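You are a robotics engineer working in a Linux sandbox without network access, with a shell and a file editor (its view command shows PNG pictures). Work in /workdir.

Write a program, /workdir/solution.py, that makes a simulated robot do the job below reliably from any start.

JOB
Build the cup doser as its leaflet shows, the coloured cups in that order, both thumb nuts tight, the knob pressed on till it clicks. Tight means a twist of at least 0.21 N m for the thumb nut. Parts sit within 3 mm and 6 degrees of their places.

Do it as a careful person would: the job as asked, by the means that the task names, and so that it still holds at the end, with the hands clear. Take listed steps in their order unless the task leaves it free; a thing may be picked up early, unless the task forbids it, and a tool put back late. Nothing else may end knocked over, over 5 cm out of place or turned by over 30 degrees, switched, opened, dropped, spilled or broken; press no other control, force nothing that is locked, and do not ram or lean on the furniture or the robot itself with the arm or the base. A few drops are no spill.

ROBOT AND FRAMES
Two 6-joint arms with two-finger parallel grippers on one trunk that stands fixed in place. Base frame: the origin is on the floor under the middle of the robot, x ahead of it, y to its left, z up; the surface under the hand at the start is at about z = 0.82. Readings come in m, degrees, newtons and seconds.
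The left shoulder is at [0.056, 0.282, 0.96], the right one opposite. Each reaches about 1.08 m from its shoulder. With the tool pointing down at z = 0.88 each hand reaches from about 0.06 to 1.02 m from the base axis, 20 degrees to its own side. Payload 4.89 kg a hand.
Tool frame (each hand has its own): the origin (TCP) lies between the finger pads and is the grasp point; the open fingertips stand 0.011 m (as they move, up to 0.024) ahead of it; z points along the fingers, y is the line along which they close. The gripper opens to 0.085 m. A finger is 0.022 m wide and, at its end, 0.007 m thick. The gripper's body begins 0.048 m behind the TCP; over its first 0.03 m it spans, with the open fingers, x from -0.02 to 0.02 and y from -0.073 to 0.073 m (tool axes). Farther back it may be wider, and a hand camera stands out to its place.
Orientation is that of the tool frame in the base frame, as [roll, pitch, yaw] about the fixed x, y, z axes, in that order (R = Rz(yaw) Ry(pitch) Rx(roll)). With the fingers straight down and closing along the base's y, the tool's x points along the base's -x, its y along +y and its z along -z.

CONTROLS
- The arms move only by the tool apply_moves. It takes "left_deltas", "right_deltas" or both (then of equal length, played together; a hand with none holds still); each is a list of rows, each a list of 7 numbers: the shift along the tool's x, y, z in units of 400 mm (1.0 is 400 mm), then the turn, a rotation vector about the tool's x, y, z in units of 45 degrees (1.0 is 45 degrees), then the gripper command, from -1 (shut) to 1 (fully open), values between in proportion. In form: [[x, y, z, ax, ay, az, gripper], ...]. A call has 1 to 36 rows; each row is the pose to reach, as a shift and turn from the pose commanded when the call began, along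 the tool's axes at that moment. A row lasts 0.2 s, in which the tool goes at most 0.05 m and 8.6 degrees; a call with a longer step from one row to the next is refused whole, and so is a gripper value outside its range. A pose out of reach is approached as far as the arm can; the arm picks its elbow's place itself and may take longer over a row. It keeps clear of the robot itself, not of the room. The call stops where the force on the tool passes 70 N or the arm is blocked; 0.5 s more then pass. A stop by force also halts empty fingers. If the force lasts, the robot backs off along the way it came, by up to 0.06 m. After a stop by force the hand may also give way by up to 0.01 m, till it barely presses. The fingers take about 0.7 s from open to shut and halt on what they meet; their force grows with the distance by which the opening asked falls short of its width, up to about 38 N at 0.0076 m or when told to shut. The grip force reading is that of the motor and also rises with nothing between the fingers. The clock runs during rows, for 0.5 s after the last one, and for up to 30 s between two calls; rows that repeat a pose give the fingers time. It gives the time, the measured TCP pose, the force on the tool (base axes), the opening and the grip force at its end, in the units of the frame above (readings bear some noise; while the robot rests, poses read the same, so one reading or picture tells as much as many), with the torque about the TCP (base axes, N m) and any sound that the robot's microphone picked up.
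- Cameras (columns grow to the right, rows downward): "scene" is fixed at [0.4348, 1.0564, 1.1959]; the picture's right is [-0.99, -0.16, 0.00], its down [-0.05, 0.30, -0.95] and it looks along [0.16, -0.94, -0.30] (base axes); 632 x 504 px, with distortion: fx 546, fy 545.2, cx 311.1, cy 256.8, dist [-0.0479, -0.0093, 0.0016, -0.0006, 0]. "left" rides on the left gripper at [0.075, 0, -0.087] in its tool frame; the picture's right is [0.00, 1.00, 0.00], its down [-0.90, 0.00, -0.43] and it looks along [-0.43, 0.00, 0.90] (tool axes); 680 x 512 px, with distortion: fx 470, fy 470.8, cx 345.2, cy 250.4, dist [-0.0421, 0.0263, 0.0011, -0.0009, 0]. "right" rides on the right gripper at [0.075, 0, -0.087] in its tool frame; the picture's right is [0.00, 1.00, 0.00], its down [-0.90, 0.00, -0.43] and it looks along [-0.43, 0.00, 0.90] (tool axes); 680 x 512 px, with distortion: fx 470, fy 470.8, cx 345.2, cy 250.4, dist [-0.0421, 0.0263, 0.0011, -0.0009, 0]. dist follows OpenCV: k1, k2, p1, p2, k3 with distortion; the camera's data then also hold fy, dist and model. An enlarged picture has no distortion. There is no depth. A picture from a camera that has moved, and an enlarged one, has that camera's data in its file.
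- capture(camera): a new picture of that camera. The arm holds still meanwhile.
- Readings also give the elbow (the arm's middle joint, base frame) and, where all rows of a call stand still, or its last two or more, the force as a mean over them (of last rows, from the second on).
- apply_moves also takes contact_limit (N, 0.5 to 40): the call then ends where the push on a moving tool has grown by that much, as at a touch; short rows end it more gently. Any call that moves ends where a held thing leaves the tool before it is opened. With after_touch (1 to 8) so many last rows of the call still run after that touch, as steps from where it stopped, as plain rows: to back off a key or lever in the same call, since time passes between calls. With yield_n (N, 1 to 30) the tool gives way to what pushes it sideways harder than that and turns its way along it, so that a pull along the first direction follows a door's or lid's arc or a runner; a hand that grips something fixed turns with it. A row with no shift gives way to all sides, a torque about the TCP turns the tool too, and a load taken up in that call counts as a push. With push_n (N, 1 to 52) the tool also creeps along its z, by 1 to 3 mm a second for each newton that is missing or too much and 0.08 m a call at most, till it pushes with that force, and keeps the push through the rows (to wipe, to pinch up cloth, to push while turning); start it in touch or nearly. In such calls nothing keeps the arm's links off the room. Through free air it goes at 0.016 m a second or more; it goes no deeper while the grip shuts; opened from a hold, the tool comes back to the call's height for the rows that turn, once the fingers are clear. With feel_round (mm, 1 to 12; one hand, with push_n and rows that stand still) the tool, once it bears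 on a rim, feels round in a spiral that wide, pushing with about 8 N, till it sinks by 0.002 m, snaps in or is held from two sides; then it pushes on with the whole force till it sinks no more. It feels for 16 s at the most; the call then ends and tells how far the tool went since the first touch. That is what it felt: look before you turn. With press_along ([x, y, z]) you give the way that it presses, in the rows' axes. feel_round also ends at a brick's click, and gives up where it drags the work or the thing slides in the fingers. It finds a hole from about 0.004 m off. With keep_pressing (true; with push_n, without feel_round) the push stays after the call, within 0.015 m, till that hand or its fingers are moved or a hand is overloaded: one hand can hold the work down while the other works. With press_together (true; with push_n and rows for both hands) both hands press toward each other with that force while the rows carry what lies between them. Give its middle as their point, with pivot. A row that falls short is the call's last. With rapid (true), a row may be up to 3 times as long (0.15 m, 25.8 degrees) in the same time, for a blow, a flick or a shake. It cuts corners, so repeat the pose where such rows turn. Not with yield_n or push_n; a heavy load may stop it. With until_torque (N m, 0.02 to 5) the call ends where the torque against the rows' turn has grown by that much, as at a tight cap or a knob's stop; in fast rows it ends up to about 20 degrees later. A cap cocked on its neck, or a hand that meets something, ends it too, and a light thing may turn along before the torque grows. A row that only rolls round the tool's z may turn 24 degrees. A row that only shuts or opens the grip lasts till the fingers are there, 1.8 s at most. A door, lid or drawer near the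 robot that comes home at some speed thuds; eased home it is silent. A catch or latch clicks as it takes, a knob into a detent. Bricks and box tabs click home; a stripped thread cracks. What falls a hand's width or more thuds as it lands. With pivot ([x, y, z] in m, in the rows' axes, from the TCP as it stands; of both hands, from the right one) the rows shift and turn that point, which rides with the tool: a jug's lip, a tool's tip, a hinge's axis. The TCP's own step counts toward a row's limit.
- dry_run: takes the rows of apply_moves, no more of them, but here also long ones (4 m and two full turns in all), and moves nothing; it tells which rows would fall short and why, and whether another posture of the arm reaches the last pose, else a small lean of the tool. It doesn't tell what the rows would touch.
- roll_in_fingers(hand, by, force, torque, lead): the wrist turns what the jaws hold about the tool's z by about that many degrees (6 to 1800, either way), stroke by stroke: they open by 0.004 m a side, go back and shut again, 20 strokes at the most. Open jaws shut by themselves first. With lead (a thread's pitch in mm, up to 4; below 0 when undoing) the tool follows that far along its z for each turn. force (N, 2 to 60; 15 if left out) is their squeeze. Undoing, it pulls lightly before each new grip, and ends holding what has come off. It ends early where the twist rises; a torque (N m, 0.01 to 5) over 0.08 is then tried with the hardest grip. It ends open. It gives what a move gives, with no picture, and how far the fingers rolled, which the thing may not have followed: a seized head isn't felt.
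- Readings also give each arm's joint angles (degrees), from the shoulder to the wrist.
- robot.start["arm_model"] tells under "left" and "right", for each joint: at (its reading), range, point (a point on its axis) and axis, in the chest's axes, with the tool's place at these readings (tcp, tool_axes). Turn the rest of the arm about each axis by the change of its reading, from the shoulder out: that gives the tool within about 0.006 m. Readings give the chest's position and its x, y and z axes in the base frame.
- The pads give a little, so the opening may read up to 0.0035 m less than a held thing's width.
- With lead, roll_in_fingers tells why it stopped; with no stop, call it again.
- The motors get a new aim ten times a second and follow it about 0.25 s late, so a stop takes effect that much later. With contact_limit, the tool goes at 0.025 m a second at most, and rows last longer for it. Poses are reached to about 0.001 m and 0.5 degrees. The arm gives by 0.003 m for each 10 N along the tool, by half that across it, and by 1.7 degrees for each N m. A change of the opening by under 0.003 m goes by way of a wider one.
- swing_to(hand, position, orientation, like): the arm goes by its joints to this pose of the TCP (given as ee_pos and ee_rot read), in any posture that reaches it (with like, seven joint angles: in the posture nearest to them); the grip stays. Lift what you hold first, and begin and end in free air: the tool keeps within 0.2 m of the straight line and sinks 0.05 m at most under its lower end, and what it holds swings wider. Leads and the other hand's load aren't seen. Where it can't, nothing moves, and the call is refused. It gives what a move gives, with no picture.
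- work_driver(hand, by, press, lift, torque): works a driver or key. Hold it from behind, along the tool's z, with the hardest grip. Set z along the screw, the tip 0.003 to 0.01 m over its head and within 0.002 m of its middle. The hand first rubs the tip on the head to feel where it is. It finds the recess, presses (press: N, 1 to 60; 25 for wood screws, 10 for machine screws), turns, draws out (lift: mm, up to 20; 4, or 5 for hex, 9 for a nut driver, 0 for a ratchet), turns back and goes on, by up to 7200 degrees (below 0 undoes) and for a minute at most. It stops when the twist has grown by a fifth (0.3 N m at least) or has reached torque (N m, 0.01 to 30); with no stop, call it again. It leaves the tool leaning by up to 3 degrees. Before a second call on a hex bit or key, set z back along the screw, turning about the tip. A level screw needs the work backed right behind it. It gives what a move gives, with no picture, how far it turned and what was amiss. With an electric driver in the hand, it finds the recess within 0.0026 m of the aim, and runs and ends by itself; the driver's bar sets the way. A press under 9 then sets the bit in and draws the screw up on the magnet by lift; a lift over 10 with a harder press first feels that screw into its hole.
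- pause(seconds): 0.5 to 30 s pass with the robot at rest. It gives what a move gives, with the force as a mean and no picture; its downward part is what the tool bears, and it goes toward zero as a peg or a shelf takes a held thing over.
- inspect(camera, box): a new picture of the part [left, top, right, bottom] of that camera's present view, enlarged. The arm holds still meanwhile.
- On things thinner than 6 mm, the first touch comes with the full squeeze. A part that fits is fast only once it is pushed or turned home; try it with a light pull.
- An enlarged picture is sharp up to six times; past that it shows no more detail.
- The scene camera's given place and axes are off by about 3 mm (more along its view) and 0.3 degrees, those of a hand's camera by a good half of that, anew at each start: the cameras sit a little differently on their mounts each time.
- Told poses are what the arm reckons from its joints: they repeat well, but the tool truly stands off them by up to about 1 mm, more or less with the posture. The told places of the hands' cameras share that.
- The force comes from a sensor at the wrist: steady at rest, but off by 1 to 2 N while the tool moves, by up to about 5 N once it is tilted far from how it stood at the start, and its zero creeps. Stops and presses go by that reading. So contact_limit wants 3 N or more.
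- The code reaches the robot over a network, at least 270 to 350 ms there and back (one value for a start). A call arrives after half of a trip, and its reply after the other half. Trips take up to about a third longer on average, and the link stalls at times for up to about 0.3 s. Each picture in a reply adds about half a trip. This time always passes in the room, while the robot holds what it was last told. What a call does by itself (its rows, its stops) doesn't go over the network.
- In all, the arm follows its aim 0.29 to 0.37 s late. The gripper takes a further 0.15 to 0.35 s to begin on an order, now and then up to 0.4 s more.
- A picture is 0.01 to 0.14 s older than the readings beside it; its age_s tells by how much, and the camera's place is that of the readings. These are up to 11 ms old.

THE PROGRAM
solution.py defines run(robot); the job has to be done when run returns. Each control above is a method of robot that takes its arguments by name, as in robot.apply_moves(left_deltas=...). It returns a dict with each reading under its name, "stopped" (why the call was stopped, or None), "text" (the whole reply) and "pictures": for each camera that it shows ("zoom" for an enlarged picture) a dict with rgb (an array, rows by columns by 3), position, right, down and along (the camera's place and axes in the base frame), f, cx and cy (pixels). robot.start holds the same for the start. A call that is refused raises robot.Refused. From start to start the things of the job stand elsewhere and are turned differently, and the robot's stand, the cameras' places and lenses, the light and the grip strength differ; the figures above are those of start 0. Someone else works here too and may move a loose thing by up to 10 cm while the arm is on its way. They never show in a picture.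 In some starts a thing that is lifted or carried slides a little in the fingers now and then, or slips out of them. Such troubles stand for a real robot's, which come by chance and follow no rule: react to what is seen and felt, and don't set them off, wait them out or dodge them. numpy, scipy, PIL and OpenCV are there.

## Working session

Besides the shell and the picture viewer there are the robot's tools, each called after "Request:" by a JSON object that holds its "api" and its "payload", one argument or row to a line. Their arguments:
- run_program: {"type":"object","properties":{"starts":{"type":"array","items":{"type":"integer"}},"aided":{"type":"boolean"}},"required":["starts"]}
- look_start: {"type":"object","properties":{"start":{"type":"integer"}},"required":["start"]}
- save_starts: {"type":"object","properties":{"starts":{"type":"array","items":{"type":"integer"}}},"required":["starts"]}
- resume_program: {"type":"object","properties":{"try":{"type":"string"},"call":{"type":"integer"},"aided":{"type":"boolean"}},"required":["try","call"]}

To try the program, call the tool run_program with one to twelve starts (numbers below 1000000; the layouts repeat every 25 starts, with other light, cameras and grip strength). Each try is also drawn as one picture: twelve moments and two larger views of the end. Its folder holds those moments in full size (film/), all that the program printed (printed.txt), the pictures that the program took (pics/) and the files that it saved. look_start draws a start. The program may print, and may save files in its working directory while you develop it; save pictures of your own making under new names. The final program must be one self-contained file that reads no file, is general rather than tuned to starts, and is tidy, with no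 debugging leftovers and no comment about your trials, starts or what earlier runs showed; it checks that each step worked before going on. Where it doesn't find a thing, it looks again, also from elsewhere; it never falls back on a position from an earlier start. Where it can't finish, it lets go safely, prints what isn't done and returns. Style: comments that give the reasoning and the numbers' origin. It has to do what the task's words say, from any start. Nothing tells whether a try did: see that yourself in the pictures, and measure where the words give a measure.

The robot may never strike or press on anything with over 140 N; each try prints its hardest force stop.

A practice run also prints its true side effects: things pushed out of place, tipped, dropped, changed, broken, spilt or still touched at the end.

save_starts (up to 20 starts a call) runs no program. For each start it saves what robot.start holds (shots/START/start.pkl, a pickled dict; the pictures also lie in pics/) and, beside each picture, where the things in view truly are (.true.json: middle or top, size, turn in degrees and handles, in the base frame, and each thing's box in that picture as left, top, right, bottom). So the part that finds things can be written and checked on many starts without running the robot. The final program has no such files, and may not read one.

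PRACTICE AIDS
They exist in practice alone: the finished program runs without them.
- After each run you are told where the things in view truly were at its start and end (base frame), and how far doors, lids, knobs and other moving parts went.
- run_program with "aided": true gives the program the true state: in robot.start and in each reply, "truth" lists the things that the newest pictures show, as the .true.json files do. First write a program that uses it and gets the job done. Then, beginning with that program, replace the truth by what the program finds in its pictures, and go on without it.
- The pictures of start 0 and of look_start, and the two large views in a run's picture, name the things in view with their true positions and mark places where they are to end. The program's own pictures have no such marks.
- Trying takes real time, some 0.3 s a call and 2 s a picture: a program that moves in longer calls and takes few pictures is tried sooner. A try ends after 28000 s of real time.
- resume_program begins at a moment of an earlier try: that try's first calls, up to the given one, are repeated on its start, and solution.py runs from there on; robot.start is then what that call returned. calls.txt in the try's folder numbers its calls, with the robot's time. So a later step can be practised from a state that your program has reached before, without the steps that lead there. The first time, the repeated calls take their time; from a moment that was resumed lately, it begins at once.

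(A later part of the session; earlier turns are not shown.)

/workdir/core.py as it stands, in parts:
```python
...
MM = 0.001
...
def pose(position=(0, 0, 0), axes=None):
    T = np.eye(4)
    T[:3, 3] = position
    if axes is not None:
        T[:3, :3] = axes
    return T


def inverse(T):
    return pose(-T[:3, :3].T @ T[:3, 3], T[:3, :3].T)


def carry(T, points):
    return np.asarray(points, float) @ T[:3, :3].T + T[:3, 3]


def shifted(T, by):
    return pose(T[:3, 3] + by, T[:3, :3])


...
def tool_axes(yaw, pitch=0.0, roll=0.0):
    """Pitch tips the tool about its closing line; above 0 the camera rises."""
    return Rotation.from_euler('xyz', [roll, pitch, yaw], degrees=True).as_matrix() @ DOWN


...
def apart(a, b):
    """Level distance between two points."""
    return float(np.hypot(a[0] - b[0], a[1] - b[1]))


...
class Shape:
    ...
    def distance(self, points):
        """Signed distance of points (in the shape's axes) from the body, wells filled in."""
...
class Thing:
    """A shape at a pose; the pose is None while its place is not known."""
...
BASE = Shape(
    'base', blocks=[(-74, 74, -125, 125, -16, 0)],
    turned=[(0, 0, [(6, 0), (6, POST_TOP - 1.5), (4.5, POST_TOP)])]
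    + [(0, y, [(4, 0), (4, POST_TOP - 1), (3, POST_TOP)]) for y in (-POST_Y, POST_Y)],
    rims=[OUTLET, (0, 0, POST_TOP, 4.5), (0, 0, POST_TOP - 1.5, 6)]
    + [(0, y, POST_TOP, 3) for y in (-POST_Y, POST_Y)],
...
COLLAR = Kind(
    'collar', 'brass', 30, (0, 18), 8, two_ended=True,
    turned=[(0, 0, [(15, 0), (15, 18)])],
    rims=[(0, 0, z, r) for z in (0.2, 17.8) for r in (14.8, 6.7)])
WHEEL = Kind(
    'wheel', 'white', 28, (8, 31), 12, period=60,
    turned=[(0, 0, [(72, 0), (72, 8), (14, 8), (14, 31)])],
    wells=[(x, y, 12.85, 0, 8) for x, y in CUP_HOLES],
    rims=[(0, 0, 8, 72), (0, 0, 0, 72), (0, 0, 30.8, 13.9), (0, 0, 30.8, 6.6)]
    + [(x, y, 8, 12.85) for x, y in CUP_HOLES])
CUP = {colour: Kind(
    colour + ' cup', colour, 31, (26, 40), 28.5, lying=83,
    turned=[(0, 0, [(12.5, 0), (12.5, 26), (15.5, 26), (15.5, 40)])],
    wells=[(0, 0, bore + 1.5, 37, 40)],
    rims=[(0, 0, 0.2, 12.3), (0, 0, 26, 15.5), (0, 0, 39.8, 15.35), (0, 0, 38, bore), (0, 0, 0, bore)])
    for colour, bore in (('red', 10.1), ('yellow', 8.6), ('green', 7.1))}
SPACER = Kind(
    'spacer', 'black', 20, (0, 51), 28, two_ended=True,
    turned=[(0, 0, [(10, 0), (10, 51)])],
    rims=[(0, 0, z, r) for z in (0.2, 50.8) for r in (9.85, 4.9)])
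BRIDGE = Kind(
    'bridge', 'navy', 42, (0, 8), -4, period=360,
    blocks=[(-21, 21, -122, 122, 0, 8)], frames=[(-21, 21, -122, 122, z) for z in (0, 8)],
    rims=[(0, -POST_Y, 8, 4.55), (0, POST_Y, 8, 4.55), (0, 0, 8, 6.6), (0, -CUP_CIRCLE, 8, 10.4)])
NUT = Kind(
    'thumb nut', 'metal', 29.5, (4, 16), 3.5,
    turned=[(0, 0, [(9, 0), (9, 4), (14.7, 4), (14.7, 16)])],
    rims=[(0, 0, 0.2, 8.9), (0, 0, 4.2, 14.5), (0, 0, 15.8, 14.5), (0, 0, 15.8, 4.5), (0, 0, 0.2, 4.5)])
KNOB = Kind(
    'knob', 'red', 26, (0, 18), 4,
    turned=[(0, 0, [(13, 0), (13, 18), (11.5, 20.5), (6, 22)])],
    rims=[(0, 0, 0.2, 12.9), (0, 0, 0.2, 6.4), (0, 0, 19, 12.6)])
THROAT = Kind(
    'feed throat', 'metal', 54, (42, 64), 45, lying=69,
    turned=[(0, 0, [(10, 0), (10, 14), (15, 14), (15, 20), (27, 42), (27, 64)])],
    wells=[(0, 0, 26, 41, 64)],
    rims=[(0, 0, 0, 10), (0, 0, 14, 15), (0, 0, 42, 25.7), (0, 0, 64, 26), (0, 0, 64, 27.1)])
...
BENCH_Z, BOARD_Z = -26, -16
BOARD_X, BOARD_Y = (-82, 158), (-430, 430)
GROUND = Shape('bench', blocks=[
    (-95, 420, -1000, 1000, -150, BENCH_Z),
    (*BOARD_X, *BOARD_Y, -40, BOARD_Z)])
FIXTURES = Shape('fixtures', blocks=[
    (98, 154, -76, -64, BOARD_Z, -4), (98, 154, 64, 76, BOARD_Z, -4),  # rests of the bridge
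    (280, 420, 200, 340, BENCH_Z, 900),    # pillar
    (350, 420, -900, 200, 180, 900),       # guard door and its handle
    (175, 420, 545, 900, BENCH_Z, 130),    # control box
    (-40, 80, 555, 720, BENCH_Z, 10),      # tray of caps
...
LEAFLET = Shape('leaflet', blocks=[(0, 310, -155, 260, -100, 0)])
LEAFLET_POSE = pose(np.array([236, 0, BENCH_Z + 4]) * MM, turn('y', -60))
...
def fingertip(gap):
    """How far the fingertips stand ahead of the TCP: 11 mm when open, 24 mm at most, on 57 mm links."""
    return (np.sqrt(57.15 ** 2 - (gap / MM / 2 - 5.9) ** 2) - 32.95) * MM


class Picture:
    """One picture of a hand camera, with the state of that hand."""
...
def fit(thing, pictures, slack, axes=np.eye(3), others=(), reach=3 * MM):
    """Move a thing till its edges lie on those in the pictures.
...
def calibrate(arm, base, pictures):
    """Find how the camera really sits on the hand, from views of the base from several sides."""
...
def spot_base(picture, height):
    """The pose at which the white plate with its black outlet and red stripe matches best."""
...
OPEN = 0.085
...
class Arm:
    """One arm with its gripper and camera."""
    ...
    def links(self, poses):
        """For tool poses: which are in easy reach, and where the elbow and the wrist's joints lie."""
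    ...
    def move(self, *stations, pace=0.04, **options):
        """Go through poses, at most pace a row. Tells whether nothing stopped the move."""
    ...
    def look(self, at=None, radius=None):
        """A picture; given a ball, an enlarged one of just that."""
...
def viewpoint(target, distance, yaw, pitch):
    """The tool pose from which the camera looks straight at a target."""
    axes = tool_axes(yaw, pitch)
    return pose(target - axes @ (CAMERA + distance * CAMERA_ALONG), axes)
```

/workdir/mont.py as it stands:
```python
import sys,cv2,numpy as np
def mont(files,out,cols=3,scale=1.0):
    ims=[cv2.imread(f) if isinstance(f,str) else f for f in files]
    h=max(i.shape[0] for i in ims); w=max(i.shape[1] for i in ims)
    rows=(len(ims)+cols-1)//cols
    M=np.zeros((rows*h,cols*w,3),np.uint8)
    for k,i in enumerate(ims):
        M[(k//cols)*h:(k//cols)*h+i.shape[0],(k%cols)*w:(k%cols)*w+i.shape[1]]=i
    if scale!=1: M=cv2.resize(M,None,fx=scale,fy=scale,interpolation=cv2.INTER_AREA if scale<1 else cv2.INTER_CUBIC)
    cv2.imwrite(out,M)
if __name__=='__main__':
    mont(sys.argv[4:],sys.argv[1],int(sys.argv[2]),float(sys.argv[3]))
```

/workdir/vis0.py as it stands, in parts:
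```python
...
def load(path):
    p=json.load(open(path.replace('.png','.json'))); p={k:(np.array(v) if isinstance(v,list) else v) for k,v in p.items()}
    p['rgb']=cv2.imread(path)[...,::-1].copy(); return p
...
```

Request:
{"api": "run_program", "payload": {
  "starts": [3,9,15,23]
}}

```text
start 3: the program ran to its end; ended at 78 s after 39 calls; force stops 0; side effects: none; picture: runs/006_start3/film.png
truly, at the start (base frame, m): brass collar middle [0.839, 0.515, 0.834], turned 91.0 degrees; cup wheel middle [0.746, 0.315, 0.845], turned -90.0 degrees; green dose cup middle [0.866, -0.198, 0.84], turned 140.0 degrees; yellow dose cup middle [0.616, -0.296, 0.85], turned -79.0 degrees; red dose cup middle [0.763, -0.205, 0.85], turned -102.0 degrees; green dose cup middle [0.676, -0.222, 0.85], turned 81.0 degrees; yellow dose cup middle [0.852, -0.033, 0.84], turned 118.0 degrees; red dose cup middle [0.686, -0.337, 0.85], turned 65.0 degrees; blue bridge middle [0.796, 0.09, 0.846], turned -90.0 degrees; feed throat middle [0.853, -0.252, 0.84], turned -23.0 degrees; black spacer middle [0.695, 0.481, 0.855], turned -56.0 degrees; black spacer middle [0.85, 0.46, 0.846], turned 138.0 degrees; thumb nut middle [0.711, -0.077, 0.838], turned 106.0 degrees; thumb nut middle [0.875, -0.11, 0.828], turned -177.0 degrees; spindle knob middle [0.745, 0.557, 0.831], turned -90.0 degrees; doser base middle [0.67, 0.09, 0.875], turned -90.0 degrees
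truly, at the end (base frame, m): brass collar middle [0.839, 0.515, 0.834], turned 91.0 degrees; cup wheel middle [0.746, 0.315, 0.845], turned -90.0 degrees; green dose cup middle [0.866, -0.198, 0.84], turned 140.0 degrees; yellow dose cup middle [0.616, -0.296, 0.85], turned -79.0 degrees; red dose cup middle [0.763, -0.205, 0.85], turned -102.0 degrees; green dose cup middle [0.676, -0.222, 0.85], turned 81.0 degrees; yellow dose cup middle [0.852, -0.033, 0.84], turned 118.0 degrees; red dose cup middle [0.686, -0.337, 0.85], turned 65.0 degrees; blue bridge middle [0.796, 0.09, 0.846], turned -90.0 degrees; feed throat middle [0.853, -0.252, 0.84], turned -23.0 degrees; black spacer middle [0.695, 0.481, 0.855], turned -56.0 degrees; black spacer middle [0.85, 0.46, 0.846], turned 138.0 degrees; thumb nut middle [0.711, -0.077, 0.838], turned 106.0 degrees; thumb nut middle [0.875, -0.11, 0.828], turned -177.0 degrees; spindle knob middle [0.745, 0.557, 0.831], turned -90.0 degrees
truly, parts that move: reset button slides from 0 (shut) to 4 (open) mm: -0 at the start, -0 to -0 on the way, -0 at the end; gauge plunger slides from 0 (shut) to 45 (open) mm: -0 at the start, -0 to -0 on the way, -0 at the end
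spot [0.6695 0.0916 0.846 ] 0.0
fit [0.669  0.0921 0.8472] 0.04 (np.float64(0.7189258671296154), 437.0)
left [670.06  90.64 846.88] -0.12 mount [-0.87  1.77 -0.05] [ 0.18 -0.11  0.08] [np.float64(0.78), np.float64(0.73), np.float64(0.69), np.float64(0.72)]
far 0
right [668.98  90.09 845.69] 0.04 mount [1.35 0.75 0.92] [ 0.08 -0.11 -0.33] [np.float64(0.74), np.float64(0.73), np.float64(0.67), np.float64(0.72)]
far 0

start 9: the program ran to its end; ended at 77 s after 39 calls; force stops 0; side effects: none; picture: runs/006_start9/film.png
truly, at the start (base frame, m): brass collar middle [0.705, 0.539, 0.839], turned 34.0 degrees; cup wheel middle [0.796, 0.365, 0.845], turned -90.0 degrees; green dose cup middle [0.923, -0.163, 0.84], turned -119.0 degrees; yellow dose cup middle [0.735, -0.065, 0.85], turned -127.0 degrees; red dose cup middle [0.914, 0.194, 0.84], turned 112.0 degrees; green dose cup middle [0.709, -0.203, 0.85], turned -48.0 degrees; yellow dose cup middle [0.795, -0.334, 0.84], turned -15.0 degrees; red dose cup middle [0.72, -0.325, 0.84], turned 41.0 degrees; blue bridge middle [0.846, 0.14, 0.846], turned -90.0 degrees; feed throat middle [0.755, -0.259, 0.851], turned -73.0 degrees; black spacer middle [0.678, 0.411, 0.855], turned 42.0 degrees; black spacer middle [0.825, 0.549, 0.855], turned 28.0 degrees; thumb nut middle [0.885, -0.244, 0.832], turned 65.0 degrees; thumb nut middle [0.893, -0.056, 0.828], turned -61.0 degrees; spindle knob middle [0.921, 0.446, 0.831], turned -9.0 degrees; doser base middle [0.72, 0.14, 0.875], turned -90.0 degrees
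truly, at the end (base frame, m): brass collar middle [0.705, 0.539, 0.839], turned 34.0 degrees; cup wheel middle [0.796, 0.365, 0.845], turned -90.0 degrees; green dose cup middle [0.923, -0.163, 0.84], turned -119.0 degrees; yellow dose cup middle [0.735, -0.065, 0.85], turned -127.0 degrees; red dose cup middle [0.914, 0.194, 0.84], turned 112.0 degrees; green dose cup middle [0.709, -0.203, 0.85], turned -48.0 degrees; yellow dose cup middle [0.795, -0.334, 0.84], turned -15.0 degrees; red dose cup middle [0.72, -0.325, 0.84], turned 41.0 degrees; blue bridge middle [0.846, 0.14, 0.846], turned -90.0 degrees; feed throat middle [0.755, -0.259, 0.851], turned -73.0 degrees; black spacer middle [0.678, 0.411, 0.855], turned 42.0 degrees; black spacer middle [0.825, 0.549, 0.855], turned 28.0 degrees; thumb nut middle [0.885, -0.244, 0.832], turned 65.0 degrees; thumb nut middle [0.893, -0.056, 0.828], turned -61.0 degrees; spindle knob middle [0.921, 0.446, 0.831], turned -9.0 degrees
truly, parts that move: reset button slides from 0 (shut) to 4 (open) mm: -0 at the start, -0 to -0 on the way, -0 at the end; gauge plunger slides from 0 (shut) to 45 (open) mm: -0 at the start, -0 to -0 on the way, -0 at the end
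spot [0.7189 0.1377 0.846 ] 0.0
fit [0.7186 0.1386 0.8465] 0.13 (np.float64(0.6686383763173527), 454.0)
left [719.78 138.84 846.61] 0.24 mount [-0.43 -0.12 -0.29] [-0.01  0.12 -0.05] [np.float64(0.73), np.float64(0.71), np.float64(0.69), np.float64(0.71)]
far 0
far 2
right [720.44 140.09 846.72] 0.29 mount [-1.33  1.72 -0.05] [-0.02  0.28 -0.28] [np.float64(0.68), np.float64(0.72), np.float64(0.66), np.float64(0.7)]
far 0
far 2

start 15: the program ran to its end; ended at 81 s after 39 calls; force stops 0; side effects: none; picture: runs/006_start15/film.png
truly, at the start (base frame, m): brass collar middle [0.632, 0.426, 0.839], turned -61.0 degrees; cup wheel middle [0.746, 0.315, 0.845], turned -90.0 degrees; green dose cup middle [0.615, -0.321, 0.85], turned -33.0 degrees; yellow dose cup middle [0.877, -0.086, 0.84], turned 7.0 degrees; red dose cup middle [0.838, -0.203, 0.84], turned -54.0 degrees; green dose cup middle [0.598, -0.144, 0.85], turned 3.0 degrees; yellow dose cup middle [0.733, -0.375, 0.84], turned -56.0 degrees; red dose cup middle [0.781, -0.223, 0.85], turned 155.0 degrees; blue bridge middle [0.796, 0.09, 0.846], turned -90.0 degrees; feed throat middle [0.712, -0.152, 0.862], turned 133.0 degrees; black spacer middle [0.863, 0.498, 0.846], turned 121.0 degrees; black spacer middle [0.71, 0.545, 0.846], turned -134.0 degrees; thumb nut middle [0.841, -0.063, 0.834], turned -87.0 degrees; thumb nut middle [0.614, -0.265, 0.838], turned -95.0 degrees; spindle knob middle [0.87, 0.416, 0.831], turned -45.0 degrees; doser base middle [0.67, 0.09, 0.875], turned -90.0 degrees
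truly, at the end (base frame, m): brass collar middle [0.632, 0.426, 0.839], turned -61.0 degrees; cup wheel middle [0.746, 0.315, 0.845], turned -90.0 degrees; green dose cup middle [0.615, -0.321, 0.85], turned -33.0 degrees; yellow dose cup middle [0.877, -0.086, 0.84], turned 7.0 degrees; red dose cup middle [0.838, -0.203, 0.84], turned -54.0 degrees; green dose cup middle [0.598, -0.144, 0.85], turned 3.0 degrees; yellow dose cup middle [0.733, -0.375, 0.84], turned -56.0 degrees; red dose cup middle [0.781, -0.223, 0.85], turned 155.0 degrees; blue bridge middle [0.796, 0.09, 0.846], turned -90.0 degrees; feed throat middle [0.712, -0.152, 0.862], turned 133.0 degrees; black spacer middle [0.863, 0.498, 0.846], turned 121.0 degrees; black spacer middle [0.71, 0.545, 0.846], turned -134.0 degrees; thumb nut middle [0.841, -0.063, 0.834], turned -87.0 degrees; thumb nut middle [0.614, -0.265, 0.838], turned -95.0 degrees; spindle knob middle [0.87, 0.416, 0.831], turned -45.0 degrees
truly, parts that move: reset button slides from 0 (shut) to 4 (open) mm: -0 at the start, -0 to -0 on the way, -0 at the end; gauge plunger slides from 0 (shut) to 45 (open) mm: -0 at the start, -0 to -0 on the way, -0 at the end
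spot [0.668  0.0868 0.846 ] 0.0
fit [0.6678 0.0878 0.8489] 0.15 (np.float64(0.6307804697069104), 437.0)
left [669.28  90.29 847.68] 0.19 mount [1.14 1.21 1.81] [ 0.13  0.16 -0.14] [np.float64(0.74), np.float64(0.73), np.float64(0.7), np.float64(0.73)]
far 0
right [669.46  88.87 846.18] 0.06 mount [-0.56  0.99 -0.11] [-0.12 -0.1   0.02] [np.float64(0.72), np.float64(0.72), np.float64(0.65), np.float64(0.7)]
far 0

start 23: the program ran to its end; ended at 77 s after 39 calls; force stops 0; side effects: none; picture: runs/006_start23/film.png
truly, at the start (base frame, m): brass collar middle [0.774, 0.21, 0.829], turned -71.0 degrees; cup wheel middle [0.668, 0.395, 0.845], turned 87.0 degrees; green dose cup middle [0.602, -0.153, 0.85], turned 52.0 degrees; yellow dose cup middle [0.754, -0.001, 0.834], turned -59.0 degrees; red dose cup middle [0.567, -0.331, 0.84], turned 77.0 degrees; green dose cup middle [0.702, -0.135, 0.85], turned -169.0 degrees; yellow dose cup middle [0.715, -0.078, 0.85], turned -118.0 degrees; red dose cup middle [0.696, -0.227, 0.85], turned -59.0 degrees; blue bridge middle [0.696, 0.14, 0.846], turned -90.0 degrees; feed throat middle [0.578, -0.22, 0.862], turned 106.0 degrees; black spacer middle [0.636, 0.532, 0.855], turned 37.0 degrees; black spacer middle [0.55, 0.43, 0.855], turned 13.0 degrees; thumb nut middle [0.615, -0.301, 0.83], turned -174.0 degrees; thumb nut middle [0.512, -0.299, 0.833], turned -172.0 degrees; spindle knob middle [0.764, 0.523, 0.831], turned -12.0 degrees; doser base middle [0.57, 0.14, 0.875], turned -90.0 degrees
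truly, at the end (base frame, m): brass collar middle [0.774, 0.21, 0.829], turned -71.0 degrees; cup wheel middle [0.668, 0.395, 0.845], turned 87.0 degrees; green dose cup middle [0.602, -0.153, 0.85], turned 52.0 degrees; red dose cup middle [0.567, -0.331, 0.84], turned 77.0 degrees; green dose cup middle [0.702, -0.135, 0.85], turned -169.0 degrees; yellow dose cup middle [0.715, -0.078, 0.85], turned -118.0 degrees; blue bridge middle [0.696, 0.14, 0.846], turned -90.0 degrees; feed throat middle [0.578, -0.22, 0.862], turned 106.0 degrees; black spacer middle [0.636, 0.532, 0.855], turned 37.0 degrees; black spacer middle [0.55, 0.43, 0.855], turned 13.0 degrees; thumb nut middle [0.615, -0.301, 0.83], turned -174.0 degrees; thumb nut middle [0.512, -0.299, 0.833], turned -172.0 degrees; spindle knob middle [0.764, 0.523, 0.831], turned -12.0 degrees; check scale tare button middle [0.499, -0.685, 0.839], slid to -0.0 (shut 0.0, open 0.002); check scale middle [0.585, -0.63, 0.829], turned -90.0 degrees; gauge plunger middle [0.8, -0.4, 1.096], slid to -0.0 (shut 0.0, open 0.045)
truly, parts that move: reset button slides from 0 (shut) to 4 (open) mm: -0 at the start, -0 to -0 on the way, -0 at the end; outfeed guard slides from 0 (shut) to 380 (open) mm: 0 at the start, 0 to 0 on the way, 0 at the end; check scale tare button slides from 0 (shut) to 2 (open) mm: -0 at the start, -0 to -0 on the way, -0 at the end; gauge plunger slides from 0 (shut) to 45 (open) mm: -0 at the start, -0 to -0 on the way, -0 at the end
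spot [0.5653 0.1381 0.846 ] 0.0
fit [0.5671 0.1379 0.845 ] 0.34 (np.float64(0.5847920590831495), 393.0)
left [570.66 139.34 846.94] 0.06 mount [ 1.25  2.04 -1.5 ] [-0.1  -0.03  0.18] [np.float64(0.74), np.float64(0.72), np.float64(0.69), np.float64(0.68)]
right [569.37 140.88 845.65] 0.08 mount [ 0.91 -0.02  0.9 ] [-0.15  0.06 -0.03] [np.float64(0.69), np.float64(0.66), np.float64(0.62), np.float64(0.65)]
far 0
```

```bash
ls /workdir/runs
```

```text
002_start1
004_start0
005_start0
006_start15
006_start23
006_start3
006_start9
```

```bash
cd /workdir; python3 - <<'E'
import pickle,cv2
from mont import mont
ims=[]
for s,idx in ((3,(1,2,3,6)),(9,(1,2,3,6)),(15,(1,2,3,6)),(23,(1,2,3,6))):
    r=[x for x in pickle.load(open(f'runs/006_start{s}/rec.pkl','rb')) if x['tag']=='survey']
    ims+=[r[i]['shot']['rgb'][::-1,::-1,::-1] for i in (3,5,7)]
mont(ims,'v/m.png',3,0.95)
E
```

```text
(no output)
```

View /workdir/v/m.png

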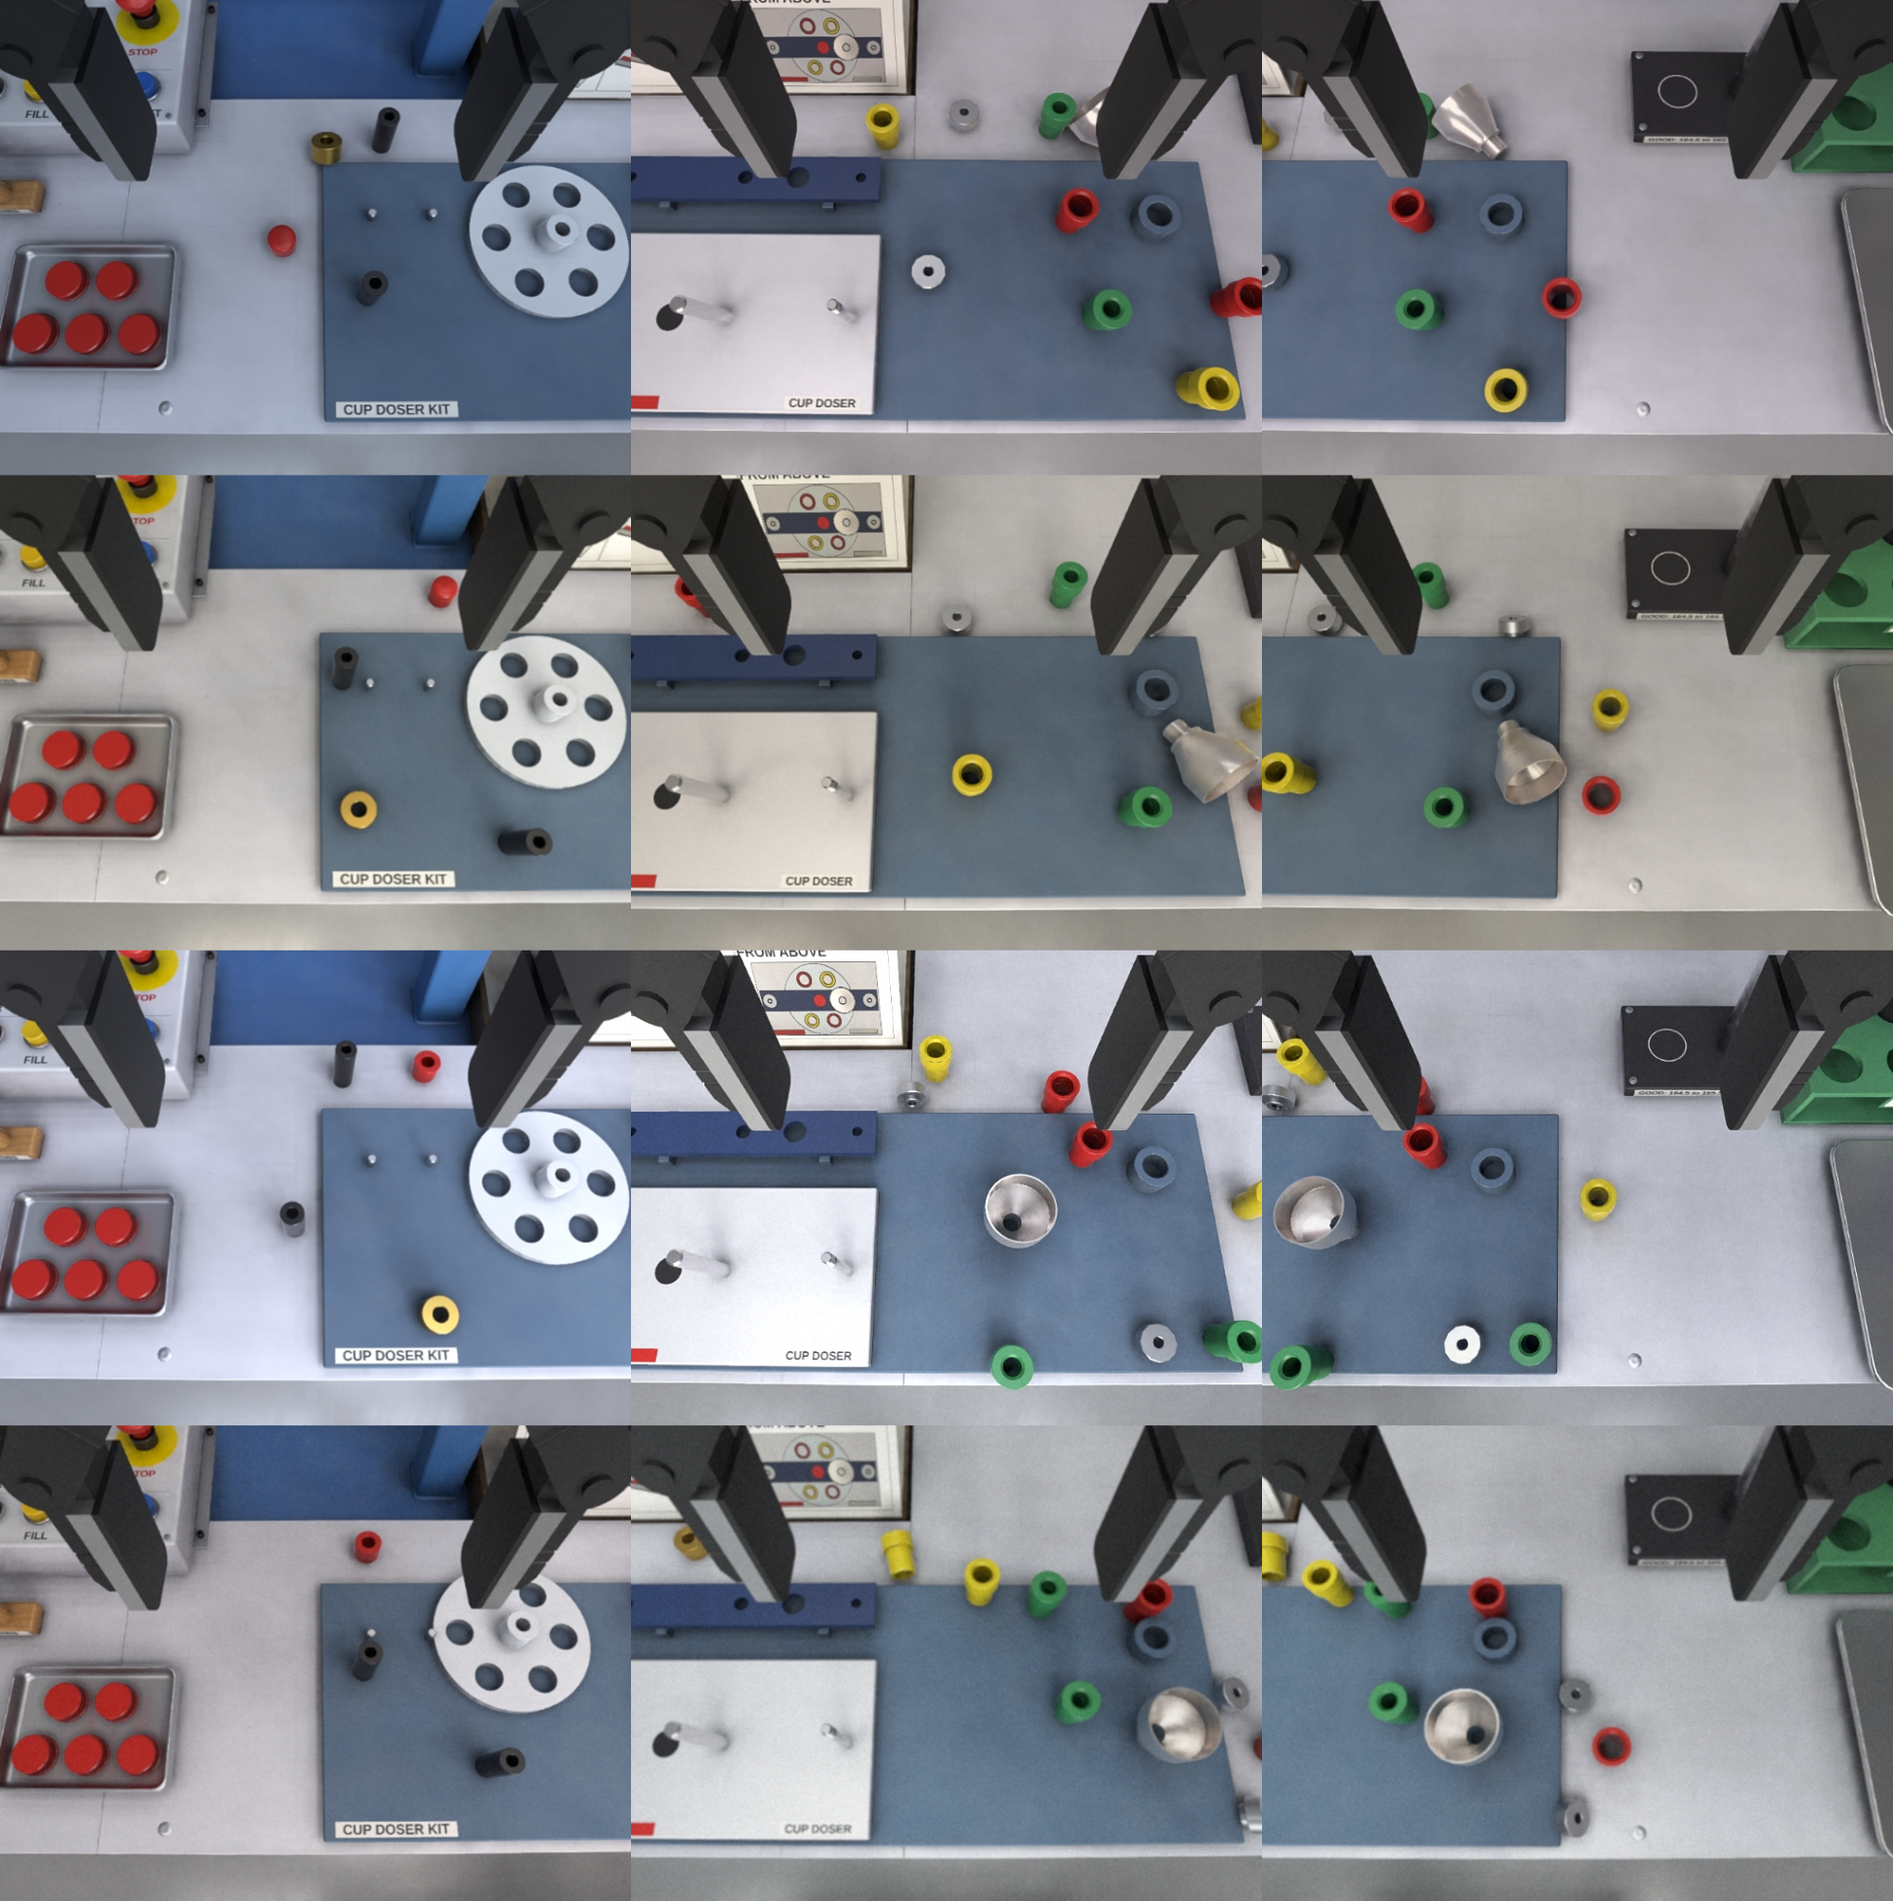

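```bash
cd /workdir/src; cat > e_bench.py <<'E'
# ---------------------------------------------------------------- the bench

def finger_points(gap):
    """Points on both fingers, in the tool's axes. They thicken towards their roots."""
    sections = ((0, 11, 7.5), (9, 11, 8), (18, 11, 10), (29, 12, 16), (40, 16, 25), (52, 20, 32))
    return np.array([(x * half * MM, side * (gap / 2 + y * thick * MM), fingertip(gap) - back * MM)
                     for back, half, thick in sections
                     for x in (-1, 0, 1) for y in (0, 1) for side in (-1, 1)])


# Balls (x, y, z, radius) that enclose the hand from its palm to the wrist, in the tool's axes.
HAND_BALLS = MM * np.array(
    [(0, y, z, 21) for y in (-53, -27, 0, 27, 53) for z in (-69, -95)]
    + [(0, 0, z, 43) for z in (-112, -140, -170)] + [(0, 0, z, 48) for z in (-205, -242, -270)]
    + [(50, 0, -115, 18), (80, 0, -100, 28)])


class Bench:
    """Where everything stands."""

    def __init__(self, base):
        self.base = base
        self.ground = Thing(GROUND, base.T)
        self.fixtures = [Thing(FIXTURES, base.T), Thing(LEAFLET, base.T @ LEAFLET_POSE)]
        self.parts = [Thing(kind) for kind in
                      (COLLAR, WHEEL, *CUP.values(), *CUP.values(), SPACER, SPACER, BRIDGE, NUT, NUT, KNOB, THROAT)]
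        self.built = []

    def at(self, x, y, z=0):
        """A point given in millimetres in the base's axes."""
        return carry(self.ground.T, np.array([x, y, z]) * MM)

    def things(self, without=None):
        return [self.base] + [p for p in self.parts if p.T is not None and p is not without]

    def room(self, points, without=None, radius=0.0, ground=True):
        """How far points are from anything else; more than 0.1 m is not told apart."""
        least = np.full(points.shape[:-1], 0.1)
        for thing in self.things(without) + self.fixtures + [self.ground] * ground:
            near = np.linalg.norm(points - thing.middle, axis=-1) < thing.shape.size + 0.04 + radius
            if near.any():
                least[near] = np.minimum(least[near], thing.shape.distance(carry(inverse(thing.T), points[near])))
        return least - radius

    def arm_room(self, arm, poses, without=None):
        """For tool poses, the room round the hand (without fingers) and the arm; -1 out of reach."""
        easy, elbow, outer, knuckle, wrist = arm.links(poses)
        joints = [a + share * (b - a) for a, b, shares in (
            (wrist, knuckle, (0.5, 1, 1.15)), (knuckle, outer, (0.5, 1, 1.15)), (outer, elbow, (0.15, 0.3, 0.5)))
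            for share in shares]
        balls = np.concatenate([placed(poses, HAND_BALLS[:, :3]), np.stack(joints, axis=1)], axis=1)
        radius = np.concatenate([HAND_BALLS[:, 3], np.full(len(joints), 0.052)])
        room = np.full(len(poses), -1.0)
        room[easy] = self.room(balls[easy], without, radius).min(axis=1)
        return room

    def finger_room(self, poses, gap, without=None, ground=True):
        return self.room(placed(poses, finger_points(gap)), without, ground=ground).min(axis=1)

    def height(self, points, without=None):
        """The height of what a part would rest on at these places: bench, board, base, wheel or bridge."""
        x, y, _ = np.moveaxis(carry(inverse(self.ground.T), points) / MM, -1, 0)
        on_board = (x > BOARD_X[0]) & (x < BOARD_X[1]) & (y > BOARD_Y[0]) & (y < BOARD_Y[1])
        z = self.ground.T[2, 3] + np.where(on_board, BOARD_Z, BENCH_Z) * MM
        for thing in self.things(without):
            if thing.shape in (BASE, WHEEL, BRIDGE):
                x, y, _ = np.moveaxis(carry(inverse(thing.T), points), -1, 0)
                if thing.shape is WHEEL:
                    over, top = np.hypot(x, y) < WHEEL.hull[:, 0].max(), WHEEL.band[0]
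                else:
                    (_, length), (_, width), (_, top) = thing.shape.blocks[0]
                    over = (np.abs(x) < length) & (np.abs(y) < width)
                z = np.where(over, np.maximum(z, thing.T[2, 3] + top), z)
        return z


def placed(poses, points):
    """Points carried by each of many poses."""
    return np.einsum('nij,mj->nmi', poses[:, :3, :3], points) + poses[:, None, :3, 3]


E
cat > ../p3.py <<'E'
import pickle
REC=[]
_init=Picture.__init__
def _rec(self,shot,arm):
    _init(self,shot,arm); REC.append(dict(shot=shot,hand=arm.name,T=arm.T,gap=arm.gap,tag=TAG[0]))
Picture.__init__=_rec
TAG=['']
def run(robot):
    L,R=Arm(robot,'left'),Arm(robot,'right')
    park=lambda a:pose([0.38,a.side*0.5,1.18],tool_axes(0))
    R.move(park(R))
    L.move(pose([0.5,0.12,1.2],tool_axes(0)))
    TAG[0]='find'; p=L.look()
    base=Thing(BASE,spot_base(p,0.846))
    fit(base,[p],(10,10,3,.05,.05,5),reach=6*MM)
    seen={}
    def learn():
        for t in robot.capture(camera='scene').get('truth',[])+robot.start['truth']:
            if 'tilt' in t and any(k in t['name'] for k in ('cup','nut','throat','spacer','collar','knob')) and 'wheel' not in t['name'] and t['size'][0]<0.06: seen[tuple(t['centre'])]=t
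    for a in (L,R):
        pics=[]; TAG[0]='cal'
        for yaw,pitch,dist in ((0,10,0.3),(80,0,0.27),(0,-15,0.25),(-80,0,0.27)):
            a.move(viewpoint(carry(base.T,[0,0,0.02]),dist,-yaw*a.side,pitch)); pics.append(a.look())
        calibrate(a,base,pics); bench=Bench(base)
        TAG[0]='survey'
        for k,y in enumerate((50,145,240,335,430,525)):
            T=viewpoint(bench.at((85,55)[k%2],a.side*(y+50),-20),0.33,90*a.side,14)
            if bench.arm_room(a,T[None])[0]<0.015: print('far',k,bench.arm_room(a,T[None])); continue
            a.move(T); a.look()
        a.move(shifted(a.T,[-0.1,0,0.05]),park(a))
        learn()
        for c,t in seen.items():
            if (c[1]>base.T[1,3]+0.05)!=(a is L): continue
            if t['tilt']==0 and not any(k in t['name'] for k in('nut','throat','knob','collar')) and (int(c[0]*1000)%3): continue
            TAG[0]=t
            for sg in (1,-1):
                V=np.array([viewpoint(np.array(c),0.24,sg*y,pt) for y in (50,35,65,20) for pt in (-10,-18,0)])
                ok=np.nonzero((bench.arm_room(a,V)>0.015)&(bench.finger_room(V,OPEN)>0.012))[0]
                if not len(ok): print('no view',t['name'],sg); continue
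                if apart(a.T[:3,3],V[ok[0]][:3,3])>0.15: a.move(shifted(a.T,[0,0,0.04]),shifted(V[ok[0]],[0,0,0.04]),V[ok[0]])
                else: a.move(V[ok[0]])
                a.look(np.array(c),0.06)
        a.move(shifted(a.T,[-0.05,0,0.1]),park(a))
    pickle.dump(dict(rec=REC,mount={a.name:a.mount for a in (L,R)},base=base.T),open('rec.pkl','wb'))
E
cd ..; cat src/[a-e]_*.py > core.py; cat core.py p3.py > solution.py
```

```text
(no output)
```

Request:
{"api": "run_program", "payload": {
  "starts": [29,33,46,47],
  "aided": true
}}

```text
start 29: the program ran to its end; ended at 185 s after 85 calls; force stops 0; side effects: none; picture: runs/007_start29/film.png
truly, at the start (base frame, m): brass collar middle [0.674, 0.367, 0.839], turned -10.0 degrees; cup wheel middle [0.746, 0.215, 0.845], turned -90.0 degrees; green dose cup middle [0.671, -0.461, 0.84], turned 155.0 degrees; yellow dose cup middle [0.6, -0.426, 0.85], turned -32.0 degrees; red dose cup middle [0.825, -0.166, 0.85], turned -43.0 degrees; green dose cup middle [0.853, -0.252, 0.84], turned -123.0 degrees; yellow dose cup middle [0.728, -0.502, 0.84], turned -30.0 degrees; red dose cup middle [0.795, -0.248, 0.85], turned -19.0 degrees; blue bridge middle [0.796, -0.01, 0.846], turned -90.0 degrees; feed throat middle [0.763, -0.337, 0.862], turned 139.0 degrees; black spacer middle [0.646, 0.431, 0.846], turned -51.0 degrees; black spacer middle [0.604, 0.301, 0.855], turned 79.0 degrees; thumb nut middle [0.842, -0.424, 0.828], turned -179.0 degrees; thumb nut middle [0.855, -0.351, 0.828], turned -104.0 degrees; spindle knob middle [0.613, 0.38, 0.841], turned -169.0 degrees; doser base middle [0.67, -0.01, 0.875], turned -90.0 degrees
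truly, at the end (base frame, m): cup wheel middle [0.746, 0.215, 0.845], turned -90.0 degrees; green dose cup middle [0.671, -0.461, 0.84], turned 155.0 degrees; yellow dose cup middle [0.6, -0.426, 0.85], turned -32.0 degrees; red dose cup middle [0.825, -0.166, 0.85], turned -43.0 degrees; green dose cup middle [0.853, -0.252, 0.84], turned -123.0 degrees; yellow dose cup middle [0.728, -0.502, 0.84], turned -30.0 degrees; red dose cup middle [0.795, -0.248, 0.85], turned -19.0 degrees; blue bridge middle [0.796, -0.01, 0.846], turned -90.0 degrees; feed throat middle [0.763, -0.337, 0.862], turned 139.0 degrees; black spacer middle [0.646, 0.431, 0.846], turned -51.0 degrees; black spacer middle [0.604, 0.301, 0.855], turned 79.0 degrees; thumb nut middle [0.842, -0.424, 0.828], turned -179.0 degrees; thumb nut middle [0.855, -0.351, 0.828], turned -104.0 degrees
truly, parts that move: reset button slides from 0 (shut) to 4 (open) mm: -0 at the start, -0 to -0 on the way, -0 at the end; outfeed guard slides from 0 (shut) to 380 (open) mm: 0 at the start, 0 to 0 on the way, 0 at the end

start 33: the program ran to its end; ended at 152 s after 73 calls; force stops 0; side effects: none; picture: runs/007_start33/film.png
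truly, at the start (base frame, m): brass collar middle [0.684, 0.482, 0.834], turned 12.0 degrees; cup wheel middle [0.746, 0.265, 0.845], turned -90.0 degrees; green dose cup middle [0.853, -0.113, 0.84], turned 176.0 degrees; yellow dose cup middle [0.713, -0.216, 0.85], turned -13.0 degrees; red dose cup middle [0.598, -0.409, 0.84], turned 117.0 degrees; green dose cup middle [0.772, -0.258, 0.85], turned 113.0 degrees; yellow dose cup middle [0.742, -0.426, 0.84], turned -161.0 degrees; red dose cup middle [0.854, -0.046, 0.84], turned 30.0 degrees; blue bridge middle [0.796, 0.04, 0.846], turned -90.0 degrees; feed throat middle [0.635, -0.173, 0.862], turned 146.0 degrees; black spacer middle [0.809, 0.437, 0.855], turned -34.0 degrees; black spacer middle [0.815, 0.504, 0.83], turned 174.0 degrees; thumb nut middle [0.598, -0.292, 0.838], turned -38.0 degrees; thumb nut middle [0.869, -0.168, 0.828], turned -11.0 degrees; spindle knob middle [0.856, 0.34, 0.831], turned -46.0 degrees; doser base middle [0.67, 0.04, 0.875], turned -90.0 degrees
truly, at the end (base frame, m): brass collar middle [0.684, 0.482, 0.834], turned 12.0 degrees; cup wheel middle [0.746, 0.265, 0.845], turned -90.0 degrees; green dose cup middle [0.853, -0.113, 0.84], turned 176.0 degrees; yellow dose cup middle [0.713, -0.216, 0.85], turned -13.0 degrees; red dose cup middle [0.598, -0.409, 0.84], turned 117.0 degrees; green dose cup middle [0.772, -0.258, 0.85], turned 113.0 degrees; yellow dose cup middle [0.742, -0.426, 0.84], turned -161.0 degrees; red dose cup middle [0.854, -0.046, 0.84], turned 30.0 degrees; blue bridge middle [0.796, 0.04, 0.846], turned -90.0 degrees; feed throat middle [0.635, -0.173, 0.862], turned 146.0 degrees; black spacer middle [0.809, 0.437, 0.855],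 turned -34.0 degrees; black spacer middle [0.815, 0.504, 0.83], turned 174.0 degrees; thumb nut middle [0.598, -0.292, 0.838], turned -38.0 degrees; thumb nut middle [0.869, -0.168, 0.828], turned -11.0 degrees; spindle knob middle [0.856, 0.34, 0.831], turned -46.0 degrees
truly, parts that move: reset button slides from 0 (shut) to 4 (open) mm: -0 at the start, -0 to -0 on the way, -0 at the end; gauge plunger slides from 0 (shut) to 45 (open) mm: -0 at the start, -0 to -0 on the way, -0 at the end

start 46: the program ran to its end; ended at 180 s after 81 calls; force stops 0; side effects: none; picture: runs/007_start46/film.png
truly, at the start (base frame, m): brass collar middle [0.885, 0.324, 0.835], turned -150.0 degrees; cup wheel middle [0.796, 0.215, 0.845], turned -90.0 degrees; green dose cup middle [0.744, -0.204, 0.85], turned 122.0 degrees; yellow dose cup middle [0.677, -0.179, 0.85], turned 52.0 degrees; red dose cup middle [0.929, -0.297, 0.84], turned -142.0 degrees; green dose cup middle [0.66, -0.368, 0.85], turned 129.0 degrees; yellow dose cup middle [0.814, -0.319, 0.85], turned 17.0 degrees; red dose cup middle [0.758, -0.301, 0.85], turned -111.0 degrees; blue bridge middle [0.846, -0.01, 0.846], turned -90.0 degrees; feed throat middle [0.913, -0.384, 0.84], turned 103.0 degrees; black spacer middle [0.648, 0.351, 0.855], turned -94.0 degrees; black spacer middle [0.82, 0.434, 0.846], turned -177.0 degrees; thumb nut middle [0.68, -0.439, 0.838], turned -154.0 degrees; thumb nut middle [0.78, -0.4, 0.838], turned 165.0 degrees; spindle knob middle [0.745, 0.37, 0.841], turned 150.0 degrees; doser base middle [0.72, -0.01, 0.875], turned -90.0 degrees
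truly, at the end (base frame, m): brass collar middle [0.885, 0.324, 0.835], turned -150.0 degrees; cup wheel middle [0.796, 0.215, 0.845], turned -90.0 degrees; green dose cup middle [0.744, -0.204, 0.85], turned 122.0 degrees; yellow dose cup middle [0.677, -0.179, 0.85], turned 52.0 degrees; red dose cup middle [0.929, -0.297, 0.84], turned -142.0 degrees; green dose cup middle [0.66, -0.368, 0.85], turned 129.0 degrees; yellow dose cup middle [0.814, -0.319, 0.85], turned 17.0 degrees; red dose cup middle [0.758, -0.301, 0.85], turned -111.0 degrees; blue bridge middle [0.846, -0.01, 0.846], turned -90.0 degrees; feed throat middle [0.913, -0.384, 0.84], turned 103.0 degrees; black spacer middle [0.648, 0.351, 0.855], turned -94.0 degrees; black spacer middle [0.82, 0.434, 0.846], turned -177.0 degrees; thumb nut middle [0.68, -0.439, 0.838], turned -154.0 degrees; thumb nut middle [0.78, -0.4, 0.838], turned 165.0 degrees; spindle knob middle [0.745, 0.37, 0.841], turned 150.0 degrees
truly, parts that move: reset button slides from 0 (shut) to 4 (open) mm: -0 at the start, -0 to -0 on the way, -0 at the end; gauge plunger slides from 0 (shut) to 45 (open) mm: -0 at the start, -0 to -0 on the way, -0 at the end

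start 47: the program ran to its end; ended at 171 s after 77 calls; force stops 0; side effects: none; picture: runs/007_start47/film.png
truly, at the start (base frame, m): brass collar middle [0.797, 0.495, 0.829], turned -162.0 degrees; cup wheel middle [0.796, 0.265, 0.845], turned -90.0 degrees; green dose cup middle [0.943, -0.177, 0.84], turned -27.0 degrees; yellow dose cup middle [0.901, -0.168, 0.834], turned 84.0 degrees; red dose cup middle [0.923, -0.007, 0.84], turned -115.0 degrees; green dose cup middle [0.794, -0.191, 0.85], turned -45.0 degrees; yellow dose cup middle [0.899, -0.296, 0.84], turned 92.0 degrees; red dose cup middle [0.724, -0.214, 0.85], turned 30.0 degrees; blue bridge middle [0.846, 0.04, 0.846], turned -90.0 degrees; feed throat middle [0.83, -0.307, 0.865], turned -142.0 degrees; black spacer middle [0.914, 0.364, 0.846], turned -9.0 degrees; black spacer middle [0.711, 0.482, 0.846], turned -77.0 degrees; thumb nut middle [0.716, -0.418, 0.828], turned -16.0 degrees; thumb nut middle [0.769, -0.416, 0.828], turned -125.0 degrees; spindle knob middle [0.918, 0.308, 0.831], turned 105.0 degrees; doser base middle [0.72, 0.04, 0.875], turned -90.0 degrees
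truly, at the end (base frame, m): brass collar middle [0.797, 0.495, 0.829], turned -162.0 degrees; cup wheel middle [0.796, 0.265, 0.845], turned -90.0 degrees; green dose cup middle [0.943, -0.177, 0.84], turned -27.0 degrees; yellow dose cup middle [0.901, -0.168, 0.834], turned 84.0 degrees; red dose cup middle [0.923, -0.007, 0.84], turned -115.0 degrees; green dose cup middle [0.794, -0.191, 0.85], turned -45.0 degrees; yellow dose cup middle [0.899, -0.296, 0.84], turned 92.0 degrees; red dose cup middle [0.724, -0.214, 0.85], turned 30.0 degrees; blue bridge middle [0.846, 0.04, 0.846], turned -90.0 degrees; feed throat middle [0.83, -0.307, 0.865], turned -142.0 degrees; black spacer middle [0.914, 0.364, 0.846], turned -9.0 degrees; black spacer middle [0.711, 0.482, 0.846], turned -77.0 degrees; thumb nut middle [0.716, -0.418, 0.828], turned -16.0 degrees; thumb nut middle [0.769, -0.416, 0.828], turned -125.0 degrees; spindle knob middle [0.918, 0.308, 0.831], turned 105.0 degrees
truly, parts that move: reset button slides from 0 (shut) to 4 (open) mm: -0 at the start, -0 to -0 on the way, -0 at the end; gauge plunger slides from 0 (shut) to 45 (open) mm: -0 at the start, -0 to -0 on the way, -0 at the end
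```

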